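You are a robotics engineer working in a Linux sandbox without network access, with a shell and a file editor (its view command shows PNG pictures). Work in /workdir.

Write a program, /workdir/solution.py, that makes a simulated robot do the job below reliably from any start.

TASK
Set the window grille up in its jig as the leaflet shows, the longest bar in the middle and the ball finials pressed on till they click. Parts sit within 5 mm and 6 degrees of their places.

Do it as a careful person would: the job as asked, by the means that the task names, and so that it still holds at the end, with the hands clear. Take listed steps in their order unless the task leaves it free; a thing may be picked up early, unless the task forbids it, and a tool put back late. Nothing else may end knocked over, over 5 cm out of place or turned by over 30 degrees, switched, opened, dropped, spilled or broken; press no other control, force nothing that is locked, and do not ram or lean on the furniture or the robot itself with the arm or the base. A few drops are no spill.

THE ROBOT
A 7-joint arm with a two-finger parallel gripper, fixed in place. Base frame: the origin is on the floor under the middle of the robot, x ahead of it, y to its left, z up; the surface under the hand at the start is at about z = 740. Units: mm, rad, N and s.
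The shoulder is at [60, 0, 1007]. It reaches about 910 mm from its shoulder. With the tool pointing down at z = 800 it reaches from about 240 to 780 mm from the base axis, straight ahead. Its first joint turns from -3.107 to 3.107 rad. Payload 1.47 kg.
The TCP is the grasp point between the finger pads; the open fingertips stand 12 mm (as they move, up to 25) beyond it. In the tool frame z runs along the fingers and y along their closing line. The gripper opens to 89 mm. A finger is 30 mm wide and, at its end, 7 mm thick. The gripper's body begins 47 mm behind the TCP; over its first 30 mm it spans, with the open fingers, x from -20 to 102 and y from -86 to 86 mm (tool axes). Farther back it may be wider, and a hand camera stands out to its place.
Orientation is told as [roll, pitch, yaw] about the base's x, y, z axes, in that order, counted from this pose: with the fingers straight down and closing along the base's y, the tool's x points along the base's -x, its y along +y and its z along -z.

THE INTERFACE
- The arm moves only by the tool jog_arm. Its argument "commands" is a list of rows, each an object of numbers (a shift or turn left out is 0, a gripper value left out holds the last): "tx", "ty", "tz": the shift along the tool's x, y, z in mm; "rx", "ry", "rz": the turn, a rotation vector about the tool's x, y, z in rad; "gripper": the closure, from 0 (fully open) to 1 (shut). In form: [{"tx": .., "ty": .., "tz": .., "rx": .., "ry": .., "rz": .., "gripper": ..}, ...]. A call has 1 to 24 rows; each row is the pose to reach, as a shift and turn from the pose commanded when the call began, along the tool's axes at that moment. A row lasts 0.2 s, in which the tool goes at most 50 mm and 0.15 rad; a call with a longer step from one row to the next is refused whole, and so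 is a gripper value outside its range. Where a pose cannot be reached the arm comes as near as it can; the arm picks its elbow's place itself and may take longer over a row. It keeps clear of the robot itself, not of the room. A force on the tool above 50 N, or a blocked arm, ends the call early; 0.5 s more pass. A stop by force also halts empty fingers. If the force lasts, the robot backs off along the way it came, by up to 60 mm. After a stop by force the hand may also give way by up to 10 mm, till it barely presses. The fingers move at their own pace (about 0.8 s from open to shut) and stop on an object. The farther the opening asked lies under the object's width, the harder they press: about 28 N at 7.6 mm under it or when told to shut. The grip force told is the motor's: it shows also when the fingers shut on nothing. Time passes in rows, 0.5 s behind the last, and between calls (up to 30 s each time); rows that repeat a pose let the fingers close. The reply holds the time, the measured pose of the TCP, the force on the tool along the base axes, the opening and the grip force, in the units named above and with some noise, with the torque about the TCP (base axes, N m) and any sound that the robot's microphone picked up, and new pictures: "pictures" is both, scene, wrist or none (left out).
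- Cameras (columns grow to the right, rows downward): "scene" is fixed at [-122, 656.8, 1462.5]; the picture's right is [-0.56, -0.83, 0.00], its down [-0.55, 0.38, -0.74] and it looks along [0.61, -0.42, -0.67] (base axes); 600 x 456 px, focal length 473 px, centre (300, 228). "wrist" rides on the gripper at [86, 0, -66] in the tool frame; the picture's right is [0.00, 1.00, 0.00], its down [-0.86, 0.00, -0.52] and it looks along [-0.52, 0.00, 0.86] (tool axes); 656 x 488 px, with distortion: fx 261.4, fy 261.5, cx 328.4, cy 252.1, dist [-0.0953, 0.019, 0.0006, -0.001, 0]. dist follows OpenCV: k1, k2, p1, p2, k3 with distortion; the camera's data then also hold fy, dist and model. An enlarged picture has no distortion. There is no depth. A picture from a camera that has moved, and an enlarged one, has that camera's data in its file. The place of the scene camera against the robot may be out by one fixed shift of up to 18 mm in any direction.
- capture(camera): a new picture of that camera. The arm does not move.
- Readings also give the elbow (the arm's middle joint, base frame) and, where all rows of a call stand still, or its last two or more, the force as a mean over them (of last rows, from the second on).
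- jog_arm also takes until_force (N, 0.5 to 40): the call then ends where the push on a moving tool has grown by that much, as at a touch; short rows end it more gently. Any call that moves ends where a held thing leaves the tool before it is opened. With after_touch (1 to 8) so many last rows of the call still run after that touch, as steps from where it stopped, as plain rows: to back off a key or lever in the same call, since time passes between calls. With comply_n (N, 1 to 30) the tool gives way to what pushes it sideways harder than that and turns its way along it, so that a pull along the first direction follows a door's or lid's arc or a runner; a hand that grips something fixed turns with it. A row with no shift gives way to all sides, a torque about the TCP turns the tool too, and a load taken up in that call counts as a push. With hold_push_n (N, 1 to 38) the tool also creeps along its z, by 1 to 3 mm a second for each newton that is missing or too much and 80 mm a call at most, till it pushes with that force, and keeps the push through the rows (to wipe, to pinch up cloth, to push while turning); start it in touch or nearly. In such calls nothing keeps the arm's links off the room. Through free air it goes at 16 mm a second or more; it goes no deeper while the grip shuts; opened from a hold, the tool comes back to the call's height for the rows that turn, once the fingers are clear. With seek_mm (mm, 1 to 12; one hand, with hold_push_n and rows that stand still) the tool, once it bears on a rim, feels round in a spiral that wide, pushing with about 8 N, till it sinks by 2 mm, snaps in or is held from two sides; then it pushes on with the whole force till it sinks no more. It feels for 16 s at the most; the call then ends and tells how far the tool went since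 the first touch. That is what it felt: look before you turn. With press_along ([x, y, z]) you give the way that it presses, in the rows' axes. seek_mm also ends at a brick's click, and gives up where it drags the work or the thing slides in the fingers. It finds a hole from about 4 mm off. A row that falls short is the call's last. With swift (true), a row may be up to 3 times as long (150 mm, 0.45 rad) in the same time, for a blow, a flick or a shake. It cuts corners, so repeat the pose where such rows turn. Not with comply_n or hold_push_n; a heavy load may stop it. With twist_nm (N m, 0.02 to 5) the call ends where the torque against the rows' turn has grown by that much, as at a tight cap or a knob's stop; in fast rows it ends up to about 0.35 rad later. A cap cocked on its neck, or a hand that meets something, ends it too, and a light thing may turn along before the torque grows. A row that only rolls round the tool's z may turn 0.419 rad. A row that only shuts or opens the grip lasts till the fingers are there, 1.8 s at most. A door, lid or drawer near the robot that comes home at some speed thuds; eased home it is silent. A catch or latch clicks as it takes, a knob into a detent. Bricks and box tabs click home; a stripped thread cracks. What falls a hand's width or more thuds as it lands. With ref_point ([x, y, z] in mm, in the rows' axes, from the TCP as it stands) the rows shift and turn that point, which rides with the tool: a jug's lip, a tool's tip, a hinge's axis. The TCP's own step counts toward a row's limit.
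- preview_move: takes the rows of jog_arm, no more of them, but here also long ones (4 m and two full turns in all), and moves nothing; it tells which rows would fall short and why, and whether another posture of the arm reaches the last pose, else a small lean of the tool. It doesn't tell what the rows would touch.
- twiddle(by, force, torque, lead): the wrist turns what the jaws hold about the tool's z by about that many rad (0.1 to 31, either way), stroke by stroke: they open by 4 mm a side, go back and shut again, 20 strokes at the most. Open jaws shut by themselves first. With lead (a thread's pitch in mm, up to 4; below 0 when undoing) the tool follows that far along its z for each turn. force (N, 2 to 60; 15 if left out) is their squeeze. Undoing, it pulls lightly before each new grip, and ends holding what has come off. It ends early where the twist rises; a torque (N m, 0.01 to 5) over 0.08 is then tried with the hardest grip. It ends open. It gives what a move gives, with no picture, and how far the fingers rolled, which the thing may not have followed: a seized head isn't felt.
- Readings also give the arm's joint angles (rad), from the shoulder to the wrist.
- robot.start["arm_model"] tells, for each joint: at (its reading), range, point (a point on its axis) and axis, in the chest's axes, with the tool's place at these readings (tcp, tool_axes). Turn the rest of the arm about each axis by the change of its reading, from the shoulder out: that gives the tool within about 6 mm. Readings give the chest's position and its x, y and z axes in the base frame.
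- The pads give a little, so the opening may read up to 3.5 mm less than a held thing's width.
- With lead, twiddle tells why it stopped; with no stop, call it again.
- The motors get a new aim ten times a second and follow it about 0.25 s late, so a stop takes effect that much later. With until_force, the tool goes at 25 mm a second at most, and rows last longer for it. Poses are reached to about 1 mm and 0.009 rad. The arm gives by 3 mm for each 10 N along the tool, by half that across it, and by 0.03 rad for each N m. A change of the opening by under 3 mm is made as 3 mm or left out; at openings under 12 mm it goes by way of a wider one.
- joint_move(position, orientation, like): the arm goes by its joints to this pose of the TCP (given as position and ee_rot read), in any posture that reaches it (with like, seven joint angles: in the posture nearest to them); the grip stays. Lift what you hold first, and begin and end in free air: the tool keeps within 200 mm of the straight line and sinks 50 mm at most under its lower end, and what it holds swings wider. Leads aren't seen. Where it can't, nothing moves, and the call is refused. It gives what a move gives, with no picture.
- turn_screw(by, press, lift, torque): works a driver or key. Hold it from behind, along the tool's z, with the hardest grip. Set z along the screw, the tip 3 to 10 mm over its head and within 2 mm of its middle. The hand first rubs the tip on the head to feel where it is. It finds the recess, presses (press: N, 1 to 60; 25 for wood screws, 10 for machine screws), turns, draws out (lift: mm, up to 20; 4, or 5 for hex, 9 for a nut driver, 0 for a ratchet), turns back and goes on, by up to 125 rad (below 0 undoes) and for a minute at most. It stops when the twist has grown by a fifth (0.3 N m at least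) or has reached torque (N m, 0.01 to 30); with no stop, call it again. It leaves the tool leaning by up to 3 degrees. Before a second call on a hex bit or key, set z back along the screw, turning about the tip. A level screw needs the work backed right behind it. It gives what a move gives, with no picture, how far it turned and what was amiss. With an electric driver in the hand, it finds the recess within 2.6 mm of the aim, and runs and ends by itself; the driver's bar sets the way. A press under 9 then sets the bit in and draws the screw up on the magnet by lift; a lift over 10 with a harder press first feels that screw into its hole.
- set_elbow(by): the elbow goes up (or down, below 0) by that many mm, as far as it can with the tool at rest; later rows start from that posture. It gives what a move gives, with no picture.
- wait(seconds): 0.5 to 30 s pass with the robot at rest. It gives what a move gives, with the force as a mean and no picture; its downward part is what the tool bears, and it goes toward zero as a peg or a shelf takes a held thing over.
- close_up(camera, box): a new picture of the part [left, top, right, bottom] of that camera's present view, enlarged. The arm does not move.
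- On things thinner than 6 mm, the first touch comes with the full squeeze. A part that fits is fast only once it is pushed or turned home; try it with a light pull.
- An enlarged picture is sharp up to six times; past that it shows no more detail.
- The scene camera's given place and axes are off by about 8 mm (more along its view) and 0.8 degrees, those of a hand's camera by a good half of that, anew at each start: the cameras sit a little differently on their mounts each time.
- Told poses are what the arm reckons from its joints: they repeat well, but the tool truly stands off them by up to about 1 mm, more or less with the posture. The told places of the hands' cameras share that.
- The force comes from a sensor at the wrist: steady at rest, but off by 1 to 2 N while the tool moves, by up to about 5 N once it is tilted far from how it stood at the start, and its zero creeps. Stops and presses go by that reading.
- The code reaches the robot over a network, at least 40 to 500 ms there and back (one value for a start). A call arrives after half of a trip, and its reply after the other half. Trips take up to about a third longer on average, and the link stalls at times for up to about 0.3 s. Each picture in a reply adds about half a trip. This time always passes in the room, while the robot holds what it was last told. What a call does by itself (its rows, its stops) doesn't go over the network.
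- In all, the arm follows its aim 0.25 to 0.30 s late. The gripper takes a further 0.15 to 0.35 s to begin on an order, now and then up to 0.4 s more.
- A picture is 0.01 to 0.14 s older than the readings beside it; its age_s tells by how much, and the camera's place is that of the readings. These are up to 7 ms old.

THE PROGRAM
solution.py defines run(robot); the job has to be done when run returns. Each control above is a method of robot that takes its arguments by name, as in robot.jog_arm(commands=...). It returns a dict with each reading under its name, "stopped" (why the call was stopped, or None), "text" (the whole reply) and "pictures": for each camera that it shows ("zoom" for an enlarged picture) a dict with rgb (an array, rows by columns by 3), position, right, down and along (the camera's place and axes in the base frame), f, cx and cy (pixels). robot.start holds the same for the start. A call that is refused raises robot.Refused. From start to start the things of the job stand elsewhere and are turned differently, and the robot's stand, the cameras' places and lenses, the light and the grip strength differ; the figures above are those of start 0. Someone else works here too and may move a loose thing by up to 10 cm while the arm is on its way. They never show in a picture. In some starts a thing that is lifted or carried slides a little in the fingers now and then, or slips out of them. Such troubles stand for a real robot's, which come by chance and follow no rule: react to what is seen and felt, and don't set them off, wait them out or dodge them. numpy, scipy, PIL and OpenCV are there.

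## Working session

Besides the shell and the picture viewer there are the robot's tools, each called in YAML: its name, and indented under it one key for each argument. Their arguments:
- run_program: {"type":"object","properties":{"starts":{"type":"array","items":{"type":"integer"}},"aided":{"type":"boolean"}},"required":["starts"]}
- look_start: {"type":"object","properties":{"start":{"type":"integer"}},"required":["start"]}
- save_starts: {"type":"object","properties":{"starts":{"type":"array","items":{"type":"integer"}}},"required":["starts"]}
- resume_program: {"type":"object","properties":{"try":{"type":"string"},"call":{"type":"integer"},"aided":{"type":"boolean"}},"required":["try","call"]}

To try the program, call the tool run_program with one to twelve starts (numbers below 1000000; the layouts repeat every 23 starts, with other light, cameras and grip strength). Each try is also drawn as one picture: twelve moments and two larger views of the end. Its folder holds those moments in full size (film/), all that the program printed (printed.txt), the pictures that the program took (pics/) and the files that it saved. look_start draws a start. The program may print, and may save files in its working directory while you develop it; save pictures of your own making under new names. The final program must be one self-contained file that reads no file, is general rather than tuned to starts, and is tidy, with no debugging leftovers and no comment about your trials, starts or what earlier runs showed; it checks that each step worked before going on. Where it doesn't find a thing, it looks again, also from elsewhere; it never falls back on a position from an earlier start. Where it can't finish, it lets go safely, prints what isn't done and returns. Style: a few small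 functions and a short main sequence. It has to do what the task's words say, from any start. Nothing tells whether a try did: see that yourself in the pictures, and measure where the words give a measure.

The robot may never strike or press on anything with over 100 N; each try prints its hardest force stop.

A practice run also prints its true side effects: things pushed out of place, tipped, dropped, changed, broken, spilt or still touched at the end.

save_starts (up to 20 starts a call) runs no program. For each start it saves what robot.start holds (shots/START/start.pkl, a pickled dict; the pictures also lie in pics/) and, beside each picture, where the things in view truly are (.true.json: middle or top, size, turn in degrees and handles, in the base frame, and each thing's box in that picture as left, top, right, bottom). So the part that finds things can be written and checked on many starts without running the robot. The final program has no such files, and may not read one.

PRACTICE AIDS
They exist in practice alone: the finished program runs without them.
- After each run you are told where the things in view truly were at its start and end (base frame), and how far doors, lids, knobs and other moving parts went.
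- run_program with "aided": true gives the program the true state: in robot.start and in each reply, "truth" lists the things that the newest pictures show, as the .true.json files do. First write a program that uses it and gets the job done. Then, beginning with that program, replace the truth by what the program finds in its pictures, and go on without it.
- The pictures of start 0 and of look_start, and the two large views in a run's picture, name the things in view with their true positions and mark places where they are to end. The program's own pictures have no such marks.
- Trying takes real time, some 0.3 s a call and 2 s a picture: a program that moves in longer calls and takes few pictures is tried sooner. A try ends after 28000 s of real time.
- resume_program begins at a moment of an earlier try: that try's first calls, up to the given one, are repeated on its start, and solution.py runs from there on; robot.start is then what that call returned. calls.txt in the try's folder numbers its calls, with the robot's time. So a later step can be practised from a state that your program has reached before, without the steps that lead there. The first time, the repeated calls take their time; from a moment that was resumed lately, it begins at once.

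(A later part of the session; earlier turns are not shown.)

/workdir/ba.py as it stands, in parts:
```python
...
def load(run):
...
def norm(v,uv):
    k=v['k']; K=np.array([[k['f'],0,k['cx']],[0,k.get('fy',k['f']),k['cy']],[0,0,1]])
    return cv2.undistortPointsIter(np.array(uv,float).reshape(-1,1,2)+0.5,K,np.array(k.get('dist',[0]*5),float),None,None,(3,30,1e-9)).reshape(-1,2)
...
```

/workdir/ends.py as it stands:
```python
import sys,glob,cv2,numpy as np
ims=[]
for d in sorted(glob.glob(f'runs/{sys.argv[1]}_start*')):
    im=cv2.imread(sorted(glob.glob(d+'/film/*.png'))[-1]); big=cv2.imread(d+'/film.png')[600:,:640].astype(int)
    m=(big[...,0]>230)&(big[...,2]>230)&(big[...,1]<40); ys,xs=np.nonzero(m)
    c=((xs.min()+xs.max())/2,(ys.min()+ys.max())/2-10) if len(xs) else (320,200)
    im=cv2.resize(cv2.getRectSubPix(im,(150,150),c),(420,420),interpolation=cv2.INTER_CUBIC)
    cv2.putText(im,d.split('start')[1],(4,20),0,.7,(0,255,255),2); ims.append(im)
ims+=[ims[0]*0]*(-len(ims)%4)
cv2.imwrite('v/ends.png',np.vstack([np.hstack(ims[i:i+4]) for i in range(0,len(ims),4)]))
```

run_program:
  starts: [107,108,109,110,111,112,113,114]

```text
start 107: the program ran to its end; ended at 7200 s after 4356 calls; force stops 0; side effects: none; picture: runs/046_start107/film.png
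truly, at the start (base frame, mm): punched rail middle [500.0, -330.0, 766.0], turned -90.0 degrees; punched rail middle [555.0, -330.0, 766.0], turned -90.0 degrees; punched rail middle [620.0, -333.0, 766.0], turned -93.0 degrees; short square bar middle [605.0, 229.0, 844.0], turned -90.0 degrees; medium square bar middle [605.0, 373.0, 857.0], turned -90.0 degrees; long square bar middle [605.0, 421.0, 869.0], turned -90.0 degrees; medium square bar middle [605.0, 325.0, 857.0], turned -90.0 degrees; short square bar middle [605.0, 277.0, 844.0], turned -90.0 degrees; knuckled sleeve middle [566.0, 139.0, 770.0], turned 164.0 degrees; knuckled sleeve middle [539.0, 530.0, 770.0], turned -60.0 degrees; knuckled sleeve middle [335.0, 270.0, 770.0], turned 167.0 degrees; scroll ring middle [435.0, 170.0, 748.0], turned -99.0 degrees; scroll ring middle [460.0, 449.0, 763.0], turned 20.0 degrees; scroll ring middle [651.0, 282.0, 763.0], turned -125.0 degrees; scroll ring middle [343.0, 335.0, 763.0], turned 125.0 degrees; ball finial middle [432.0, 110.0, 750.0], turned -14.0 degrees
truly, at the end (base frame, mm): punched rail middle [500.0, -330.0, 766.0], turned -90.0 degrees; punched rail middle [510.0, -1.0, 856.0], turned -90.0 degrees; punched rail middle [510.0, 0.0, 788.0], turned 90.0 degrees; short square bar middle [510.0, -116.0, 845.0], turned -180.0 degrees; medium square bar middle [510.0, 58.0, 857.0], turned 180.0 degrees; long square bar middle [510.0, 0.0, 869.0], turned -90.0 degrees; medium square bar middle [510.0, -58.0, 857.0], turned -180.0 degrees; short square bar middle [510.0, 116.0, 844.0], turned 180.0 degrees; knuckled sleeve middle [511.0, 116.0, 822.0], turned -161.0 degrees; knuckled sleeve middle [511.0, 0.0, 822.0], turned 53.0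 degrees; knuckled sleeve middle [510.0, -117.0, 822.0], turned 68.0 degrees; scroll ring middle [510.0, 28.0, 883.0], turned 90.0 degrees; scroll ring middle [511.0, -86.0, 883.0], turned -91.0 degrees; scroll ring middle [641.0, 272.0, 763.0], turned -134.0 degrees; scroll ring middle [511.0, -30.0, 883.0], turned -91.0 degrees; ball finial middle [432.0, 110.0, 750.0], turned -14.0 degrees
Trying again: the medium bar has slipped out.
Trying again: the sleeve has slipped out.
Trying again: a move was cut short.
Trying again: the ring has slipped out.
Trying again: the ring has slipped out.
Trying again: no ring is to be found.
Trying again: the ring is not where it was.
Trying again: the fingers missed the ring.
Trying again: the ring is not where it was.
Trying again: the fingers missed the ring.
Trying again: the ring is not where it was.
Trying again: the ring is not where it was.
Trying again: the ring is not where it was.
Trying again: the ring is not where it was.
Trying again: the ring is not where it was.
Trying again: the fingers missed the ring.
Trying again: the ring is not where it was.
Trying again: the ring is not where it was.
Trying again: the ring is not where it was.
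Trying again: the fingers missed the ring.
Trying again: the ring is not where it was.
Trying again: the fingers missed the ring.
Trying again: no ring is to be found.
Stopped, as a ring could not be set in its place. Not mounted: 5 x finial, 1 x rail, 1 x ring.

start 108: the program ran to its end; ended at 2572 s after 1363 calls; force stops 0; side effects: none; picture: runs/046_start108/film.png
truly, at the start (base frame, mm): punched rail middle [595.0, -480.0, 766.0], turned -88.0 degrees; punched rail middle [655.0, -480.0, 766.0], turned -90.0 degrees; punched rail middle [698.0, -484.0, 766.0], turned -91.0 degrees; short square bar middle [705.0, 79.0, 844.0], turned -90.0 degrees; medium square bar middle [705.0, 223.0, 857.0], turned -90.0 degrees; long square bar middle [705.0, 271.0, 869.0], turned -90.0 degrees; medium square bar middle [705.0, 175.0, 857.0], turned -90.0 degrees; short square bar middle [705.0, 127.0, 844.0], turned -90.0 degrees; knuckled sleeve middle [668.0, 236.0, 770.0], turned 121.0 degrees; knuckled sleeve middle [633.0, 121.0, 770.0], turned 48.0 degrees; knuckled sleeve middle [745.0, -218.0, 770.0], turned 88.0 degrees; scroll ring middle [594.0, 316.0, 763.0], turned 65.0 degrees; scroll ring middle [726.0, 30.0, 763.0], turned 166.0 degrees; scroll ring middle [501.0, 120.0, 777.0], turned -124.0 degrees; scroll ring middle [399.0, 58.0, 763.0], turned 141.0 degrees; ball finial middle [442.0, -283.0, 750.0], turned -167.0 degrees
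truly, at the end (base frame, mm): punched rail middle [610.0, -150.0, 788.0], turned -90.0 degrees; punched rail middle [610.0, -150.0, 856.0], turned -90.0 degrees; punched rail middle [610.0, -151.0, 910.0], turned 90.0 degrees; short square bar middle [610.0, -266.0, 845.0], turned 180.0 degrees; medium square bar middle [610.0, -93.0, 857.0], turned 0.0 degrees; long square bar middle [610.0, -151.0, 870.0], turned -90.0 degrees; medium square bar middle [610.0, -209.0, 857.0], turned 180.0 degrees; short square bar middle [610.0, -35.0, 845.0], turned 0.0 degrees; knuckled sleeve middle [610.0, -34.0, 822.0], turned 33.0 degrees; knuckled sleeve middle [611.0, -151.0, 822.0], turned 137.0 degrees; knuckled sleeve middle [611.0, -266.0, 822.0], turned -174.0 degrees; scroll ring middle [611.0, -237.0, 883.0], turned -90.0 degrees; scroll ring middle [611.0, -64.0, 883.0], turned -91.0 degrees; scroll ring middle [611.0, -179.0, 883.0], turned 88.0 degrees; scroll ring middle [611.0, -122.0, 883.0], turned -90.0 degrees; ball finial middle [610.0, -209.0, 966.0], turned -90.0 degrees

start 109: the program ran to its end; ended at 2390 s after 1477 calls; force stops 0; side effects: none; picture: runs/046_start109/film.png
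truly, at the start (base frame, mm): punched rail middle [500.0, -380.0, 766.0], turned -90.0 degrees; punched rail middle [555.0, -380.0, 766.0], turned -90.0 degrees; punched rail middle [610.0, -380.0, 766.0], turned -90.0 degrees; short square bar middle [605.0, 179.0, 844.0], turned -90.0 degrees; medium square bar middle [605.0, 323.0, 857.0], turned -90.0 degrees; long square bar middle [605.0, 371.0, 869.0], turned -90.0 degrees; medium square bar middle [605.0, 275.0, 857.0], turned -90.0 degrees; short square bar middle [605.0, 227.0, 844.0], turned -90.0 degrees; knuckled sleeve middle [446.0, 173.0, 770.0], turned -128.0 degrees; knuckled sleeve middle [670.0, 153.0, 770.0], turned -129.0 degrees; knuckled sleeve middle [396.0, 20.0, 770.0], turned 129.0 degrees; scroll ring middle [455.0, 388.0, 763.0], turned -49.0 degrees; scroll ring middle [649.0, 67.0, 763.0], turned -4.0 degrees; scroll ring middle [583.0, -155.0, 748.0], turned 61.0 degrees; scroll ring middle [431.0, 443.0, 763.0], turned -21.0 degrees; ball finial middle [664.0, -93.0, 750.0], turned -179.0 degrees
truly, at the end (base frame, mm): punched rail middle [510.0, -51.0, 788.0], turned -90.0 degrees; punched rail middle [511.0, -50.0, 910.0], turned -90.0 degrees; punched rail middle [511.0, -50.0, 856.0], turned 90.0 degrees; short square bar middle [510.0, -166.0, 845.0], turned -180.0 degrees; medium square bar middle [510.0, 8.0, 857.0], turned -180.0 degrees; long square bar middle [510.0, -50.0, 870.0], turned -90.0 degrees; medium square bar middle [510.0, -108.0, 857.0], turned -180.0 degrees; short square bar middle [511.0, 66.0, 845.0], turned 180.0 degrees; knuckled sleeve middle [510.0, -166.0, 822.0], turned 170.0 degrees; knuckled sleeve middle [511.0, -51.0, 822.0], turned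 -149.0 degrees; knuckled sleeve middle [511.0, 66.0, 822.0], turned 99.0 degrees; scroll ring middle [510.0, -79.0, 883.0], turned -91.0 degrees; scroll ring middle [511.0, -137.0, 883.0], turned -90.0 degrees; scroll ring middle [511.0, 38.0, 883.0], turned 91.0 degrees; scroll ring middle [511.0, -20.0, 883.0], turned 90.0 degrees; ball finial middle [511.0, 66.0, 941.0], turned 44.0 degrees
Trying again: the ring has slipped out.
Trying again: the finial is not where it was.

start 110: the program ran to its end; ended at 2463 s after 1535 calls; force stops 0; side effects: none; picture: runs/046_start110/film.png
truly, at the start (base frame, mm): punched rail middle [511.0, -478.0, 766.0], turned -93.0 degrees; punched rail middle [555.0, -480.0, 766.0], turned -90.0 degrees; punched rail middle [595.0, -478.0, 766.0], turned -90.0 degrees; short square bar middle [605.0, 79.0, 844.0], turned -90.0 degrees; medium square bar middle [605.0, 223.0, 857.0], turned -90.0 degrees; long square bar middle [605.0, 271.0, 869.0], turned -90.0 degrees; medium square bar middle [605.0, 175.0, 857.0], turned -90.0 degrees; short square bar middle [605.0, 127.0, 844.0], turned -90.0 degrees; knuckled sleeve middle [717.0, -71.0, 770.0], turned -91.0 degrees; knuckled sleeve middle [374.0, -226.0, 770.0], turned 4.0 degrees; knuckled sleeve middle [322.0, 46.0, 770.0], turned 73.0 degrees; scroll ring middle [439.0, 109.0, 763.0], turned -27.0 degrees; scroll ring middle [601.0, -19.0, 763.0], turned 24.0 degrees; scroll ring middle [553.0, 293.0, 763.0], turned 122.0 degrees; scroll ring middle [305.0, -97.0, 763.0], turned 102.0 degrees; ball finial middle [425.0, -144.0, 750.0], turned 141.0 degrees
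truly, at the end (base frame, mm): punched rail middle [510.0, -150.0, 788.0], turned -90.0 degrees; punched rail middle [510.0, -150.0, 856.0], turned 90.0 degrees; punched rail middle [511.0, -151.0, 910.0], turned 90.0 degrees; short square bar middle [510.0, -266.0, 845.0], turned -180.0 degrees; medium square bar middle [510.0, -92.0, 857.0], turned -180.0 degrees; long square bar middle [510.0, -150.0, 870.0], turned -90.0 degrees; medium square bar middle [510.0, -208.0, 857.0], turned -90.0 degrees; short square bar middle [510.0, -34.0, 844.0], turned -180.0 degrees; knuckled sleeve middle [510.0, -34.0, 822.0], turned 29.0 degrees; knuckled sleeve middle [510.0, -150.0, 822.0], turned -42.0 degrees; knuckled sleeve middle [510.0, -266.0, 822.0], turned -13.0 degrees; scroll ring middle [510.0, -179.0, 883.0], turned -90.0 degrees; scroll ring middle [511.0, -237.0, 883.0], turned -89.0 degrees; scroll ring middle [511.0, -62.0, 883.0], turned 90.0 degrees; scroll ring middle [511.0, -122.0, 883.0], turned -90.0 degrees; ball finial middle [510.0, -266.0, 941.0], turned -74.0 degrees
Trying again: a move was cut short.
Trying again: the finial has slipped out.

start 111: the program ran to its end; ended at 1916 s after 1185 calls; force stops 0; side effects: none; picture: runs/046_start111/film.png
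truly, at the start (base frame, mm): punched rail middle [700.0, 93.0, 766.0], turned -45.0 degrees; punched rail middle [732.0, 124.0, 766.0], turned -45.0 degrees; punched rail middle [773.0, 167.0, 766.0], turned -46.0 degrees; short square bar middle [372.0, 554.0, 844.0], turned -45.0 degrees; medium square bar middle [270.0, 656.0, 857.0], turned -45.0 degrees; long square bar middle [236.0, 690.0, 869.0], turned -45.0 degrees; medium square bar middle [304.0, 622.0, 857.0], turned -45.0 degrees; short square bar middle [338.0, 588.0, 844.0], turned -45.0 degrees; knuckled sleeve middle [121.0, 644.0, 770.0], turned 115.0 degrees; knuckled sleeve middle [216.0, 503.0, 770.0], turned -152.0 degrees; knuckled sleeve middle [614.0, 321.0, 770.0], turned 114.0 degrees; scroll ring middle [274.0, 776.0, 763.0], turned 79.0 degrees; scroll ring middle [426.0, 236.0, 763.0], turned 126.0 degrees; scroll ring middle [240.0, 271.0, 763.0], turned -179.0 degrees; scroll ring middle [398.0, 620.0, 763.0], turned 62.0 degrees; ball finial middle [452.0, 158.0, 750.0], turned -38.0 degrees
truly, at the end (base frame, mm): punched rail middle [466.0, 325.0, 788.0], turned 135.0 degrees; punched rail middle [467.0, 326.0, 856.0], turned 135.0 degrees; punched rail middle [467.0, 326.0, 910.0], turned -45.0 degrees; short square bar middle [549.0, 244.0, 844.0], turned -135.0 degrees; medium square bar middle [426.0, 367.0, 857.0], turned 46.0 degrees; long square bar middle [467.0, 326.0, 869.0], turned -45.0 degrees; medium square bar middle [507.0, 284.0, 857.0], turned -135.0 degrees; short square bar middle [385.0, 407.0, 845.0], turned -135.0 degrees; knuckled sleeve middle [467.0, 326.0, 822.0], turned 170.0 degrees; knuckled sleeve middle [549.0, 244.0, 822.0], turned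 112.0 degrees; knuckled sleeve middle [385.0, 407.0, 822.0], turned 106.0 degrees; scroll ring middle [447.0, 346.0, 883.0], turned 134.0 degrees; scroll ring middle [406.0, 387.0, 883.0], turned -45.0 degrees; scroll ring middle [488.0, 304.0, 883.0], turned 135.0 degrees; scroll ring middle [528.0, 265.0, 883.0], turned -45.0 degrees; ball finial middle [467.0, 326.0, 991.0], turned -59.0 degrees

start 112: the program ran to its end; ended at 2073 s after 1262 calls; force stops 0; side effects: none; picture: runs/046_start112/film.png
truly, at the start (base frame, mm): punched rail middle [693.0, 85.0, 766.0], turned -45.0 degrees; punched rail middle [733.0, 131.0, 766.0], turned -47.0 degrees; punched rail middle [775.0, 173.0, 766.0], turned -43.0 degrees; short square bar middle [372.0, 554.0, 844.0], turned -45.0 degrees; medium square bar middle [270.0, 656.0, 857.0], turned -45.0 degrees; long square bar middle [236.0, 690.0, 869.0], turned -45.0 degrees; medium square bar middle [304.0, 622.0, 857.0], turned -45.0 degrees; short square bar middle [338.0, 588.0, 844.0], turned -45.0 degrees; knuckled sleeve middle [227.0, 586.0, 770.0], turned -105.0 degrees; knuckled sleeve middle [495.0, 654.0, 770.0], turned 31.0 degrees; knuckled sleeve middle [439.0, 474.0, 770.0], turned -116.0 degrees; scroll ring middle [184.0, 543.0, 763.0], turned -133.0 degrees; scroll ring middle [227.0, 299.0, 763.0], turned -170.0 degrees; scroll ring middle [240.0, 247.0, 763.0], turned 56.0 degrees; scroll ring middle [205.0, 528.0, 763.0], turned 109.0 degrees; ball finial middle [308.0, 363.0, 750.0], turned 15.0 degrees
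truly, at the end (base frame, mm): punched rail middle [467.0, 325.0, 788.0], turned -45.0 degrees; punched rail middle [467.0, 325.0, 856.0], turned -45.0 degrees; punched rail middle [467.0, 325.0, 910.0], turned 135.0 degrees; short square bar middle [549.0, 243.0, 845.0], turned -135.0 degrees; medium square bar middle [426.0, 366.0, 857.0], turned 45.0 degrees; long square bar middle [467.0, 325.0, 869.0], turned -45.0 degrees; medium square bar middle [508.0, 284.0, 857.0], turned -135.0 degrees; short square bar middle [385.0, 407.0, 844.0], turned -135.0 degrees; knuckled sleeve middle [466.0, 325.0, 822.0], turned -30.0 degrees; knuckled sleeve middle [385.0, 407.0, 822.0], turned -55.0 degrees; knuckled sleeve middle [549.0, 243.0, 822.0], turned -131.0 degrees; scroll ring middle [405.0, 386.0, 883.0], turned -45.0 degrees; scroll ring middle [488.0, 305.0, 883.0], turned 134.0 degrees; scroll ring middle [531.0, 264.0, 883.0], turned -46.0 degrees; scroll ring middle [446.0, 347.0, 883.0], turned -45.0 degrees; ball finial middle [467.0, 325.0, 991.0], turned 0.0 degrees

start 113: the program ran to its end; ended at 2842 s after 1661 calls; force stops 0; side effects: none; picture: runs/046_start113/film.png
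truly, at the start (base frame, mm): punched rail middle [500.0, -480.0, 766.0], turned -90.0 degrees; punched rail middle [564.0, -481.0, 766.0], turned -86.0 degrees; punched rail middle [610.0, -480.0, 766.0], turned -90.0 degrees; short square bar middle [605.0, 79.0, 844.0], turned -90.0 degrees; medium square bar middle [605.0, 223.0, 857.0], turned -90.0 degrees; long square bar middle [605.0, 271.0, 869.0], turned -90.0 degrees; medium square bar middle [605.0, 175.0, 857.0], turned -90.0 degrees; short square bar middle [605.0, 127.0, 844.0], turned -90.0 degrees; knuckled sleeve middle [488.0, 349.0, 770.0], turned -65.0 degrees; knuckled sleeve middle [601.0, -33.0, 770.0], turned 91.0 degrees; knuckled sleeve middle [379.0, -176.0, 770.0], turned -100.0 degrees; scroll ring middle [419.0, 341.0, 763.0], turned -124.0 degrees; scroll ring middle [309.0, -79.0, 763.0], turned -63.0 degrees; scroll ring middle [545.0, 325.0, 763.0], turned -38.0 degrees; scroll ring middle [343.0, 51.0, 763.0], turned -179.0 degrees; ball finial middle [591.0, -137.0, 750.0], turned -22.0 degrees
truly, at the end (base frame, mm): punched rail middle [510.0, -150.0, 788.0], turned -90.0 degrees; punched rail middle [510.0, -149.0, 856.0], turned 90.0 degrees; punched rail middle [510.0, -149.0, 910.0], turned 90.0 degrees; short square bar middle [510.0, -266.0, 844.0], turned 180.0 degrees; medium square bar middle [510.0, -92.0, 857.0], turned 180.0 degrees; long square bar middle [510.0, -150.0, 869.0], turned -90.0 degrees; medium square bar middle [510.0, -208.0, 857.0], turned 180.0 degrees; short square bar middle [510.0, -34.0, 845.0], turned -1.0 degrees; knuckled sleeve middle [510.0, -33.0, 822.0], turned -45.0 degrees; knuckled sleeve middle [510.0, -265.0, 822.0],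 turned 15.0 degrees; knuckled sleeve middle [510.0, -149.0, 822.0], turned -158.0 degrees; scroll ring middle [510.0, -236.0, 883.0], turned 91.0 degrees; scroll ring middle [509.0, -61.0, 883.0], turned -91.0 degrees; scroll ring middle [511.0, -120.0, 883.0], turned 90.0 degrees; scroll ring middle [511.0, -178.0, 883.0], turned 91.0 degrees; ball finial middle [510.0, -92.0, 966.0], turned -75.0 degrees
Trying again: the hand was stopped on its way.
Trying again: the finial has slipped out.
Trying again: a move was cut short.
Trying again: a move was cut short.

start 114: the program ran to its end; ended at 2875 s after 1704 calls; force stops 0; side effects: none; picture: runs/046_start114/film.png
truly, at the start (base frame, mm): punched rail middle [696.0, 93.0, 766.0], turned -44.0 degrees; punched rail middle [728.0, 124.0, 766.0], turned -44.0 degrees; punched rail middle [775.0, 164.0, 766.0], turned -44.0 degrees; short square bar middle [372.0, 554.0, 844.0], turned -45.0 degrees; medium square bar middle [270.0, 656.0, 857.0], turned -45.0 degrees; long square bar middle [236.0, 690.0, 869.0], turned -45.0 degrees; medium square bar middle [304.0, 622.0, 857.0], turned -45.0 degrees; short square bar middle [338.0, 588.0, 844.0], turned -45.0 degrees; knuckled sleeve middle [154.0, 352.0, 770.0], turned 127.0 degrees; knuckled sleeve middle [161.0, 646.0, 770.0], turned 99.0 degrees; knuckled sleeve middle [255.0, 256.0, 770.0], turned 55.0 degrees; scroll ring middle [381.0, 616.0, 763.0], turned 27.0 degrees; scroll ring middle [337.0, 484.0, 748.0], turned -132.0 degrees; scroll ring middle [483.0, 193.0, 763.0], turned 22.0 degrees; scroll ring middle [520.0, 354.0, 763.0], turned 162.0 degrees; ball finial middle [339.0, 361.0, 750.0], turned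 -65.0 degrees
truly, at the end (base frame, mm): punched rail middle [468.0, 325.0, 910.0], turned -45.0 degrees; punched rail middle [467.0, 325.0, 856.0], turned -45.0 degrees; punched rail middle [467.0, 325.0, 788.0], turned -45.0 degrees; short square bar middle [549.0, 243.0, 845.0], turned -135.0 degrees; medium square bar middle [426.0, 366.0, 857.0], turned 45.0 degrees; long square bar middle [467.0, 325.0, 870.0], turned -45.0 degrees; medium square bar middle [508.0, 284.0, 857.0], turned -135.0 degrees; short square bar middle [385.0, 407.0, 845.0], turned 45.0 degrees; knuckled sleeve middle [467.0, 325.0, 822.0], turned -120.0 degrees; knuckled sleeve middle [385.0, 408.0, 822.0], turned 32.0 degrees; knuckled sleeve middle [549.0, 243.0, 822.0], turned -27.0 degrees; scroll ring middle [488.0, 305.0, 883.0], turned -46.0 degrees; scroll ring middle [406.0, 387.0, 883.0], turned -45.0 degrees; scroll ring middle [446.0, 346.0, 883.0], turned 135.0 degrees; scroll ring middle [529.0, 262.0, 883.0], turned 134.0 degrees; ball finial middle [467.0, 325.0, 991.0], turned -30.0 degrees
Trying again: the short bar has slipped out.
Trying again: the ring has slipped out.
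```

```bash
cd /workdir && export OMP_NUM_THREADS=1 && python ends.py 046 && nproc && wc -l src/*.py && grep -n "^def \|^class " src/*.py | awk -F: '{printf "%s:%s:%s; ", substr($1,5,2),$2,$3}' | sed 's/def //g; s/([^;]*//g'; echo; python - <<'EOF'
import glob,json,numpy as np,os
fs=sorted(glob.glob('runs/046_start107/pics/*.json'),key=lambda f:int(os.path.basename(f).split('_')[0]))
out=[]
for f in fs:
    j=json.load(open(f))
    if 'zoom' not in f: continue
    d=np.array([646,277,763])-j['position']; w=d@j['along']
    c=j['cx']+j['f']*(d@j['right'])/w; r=j['cy']+j['f']*(d@j['down'])/w
    if w>0 and 100<c<556 and 80<r<408: out.append((int(os.path.basename(f).split('_')[0]),int(np.linalg.norm(d)),int(j['f'])))
print(len(out)); print(out[:140])
EOF
```

```text
1
   84 src/a_geom.py
  128 src/b_shapes.py
  156 src/bb_parts.py
  160 src/c_arm.py
  304 src/d_vision.py
  248 src/e_spot.py
  200 src/f_plan.py
  521 src/g_work.py
   36 src/h_main.py
 1837 total
a_:20:class Trouble; a_:26:pose; a_:33:shift; a_:37:turn; a_:47:inverse; a_:51:apply; a_:58:unit; a_:62:rotvec; a_:66:matrix; a_:70:heading; a_:74:grid; a_:81:hand; b_:5:class Piece; b_:53:stroke; b_:59:block; b_:64:slab; b_:68:class Shape; b_:94:fingertip; b_:100:gripper; b_:118:hand_points; b_:126:envelope; bb:11:class Kind; bb:25:class Thing; bb:55:spins; bb:60:class Hold; bb:72:class Grip; bb:92:bar_shape; bb:97:bar_kind; bb:106:fixture_kind; c_:4:class Kinematics; c_:67:twist; c_:73:row; c_:77:class Arm; d_:8:lens; d_:13:camera_pose; d_:17:class View; d_:108:calibrate; d_:140:hidden; d_:154:outline; d_:167:edge_profiles; d_:182:align; d_:212:fit; d_:228:lookalikes; d_:243:class Evidence; e_:5:class Hull; e_:22:stencil; e_:41:spot; e_:69:rummage; e_:101:clash; e_:110:class Bench; f_:5:class Terrain; f_:38:class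 Pilot; g_:9:spiral; g_:14:class Seat; g_:32:class Fitter; h_:5:build; h_:28:run; 
33
[(251, 195, 1063), (256, 195, 971), (262, 413, 527), (275, 375, 558), (287, 363, 756), (300, 328, 805), (307, 341, 717), (314, 331, 814), (320, 321, 734), (424, 309, 536), (431, 322, 439), (514, 304, 962), (544, 448, 567), (551, 335, 786), (559, 332, 486), (595, 244, 1219), (605, 244, 1021), (610, 414, 529), (624, 375, 562), (719, 363, 756), (731, 334, 788), (739, 333, 489), (761, 589, 467), (768, 360, 935), (776, 359, 576), (799, 498, 535), (835, 550, 505), (1050, 453, 896), (1069, 545, 288), (1072, 532, 288), (1146, 554, 666), (1149, 541, 718), (1170, 177, 1149)]
```

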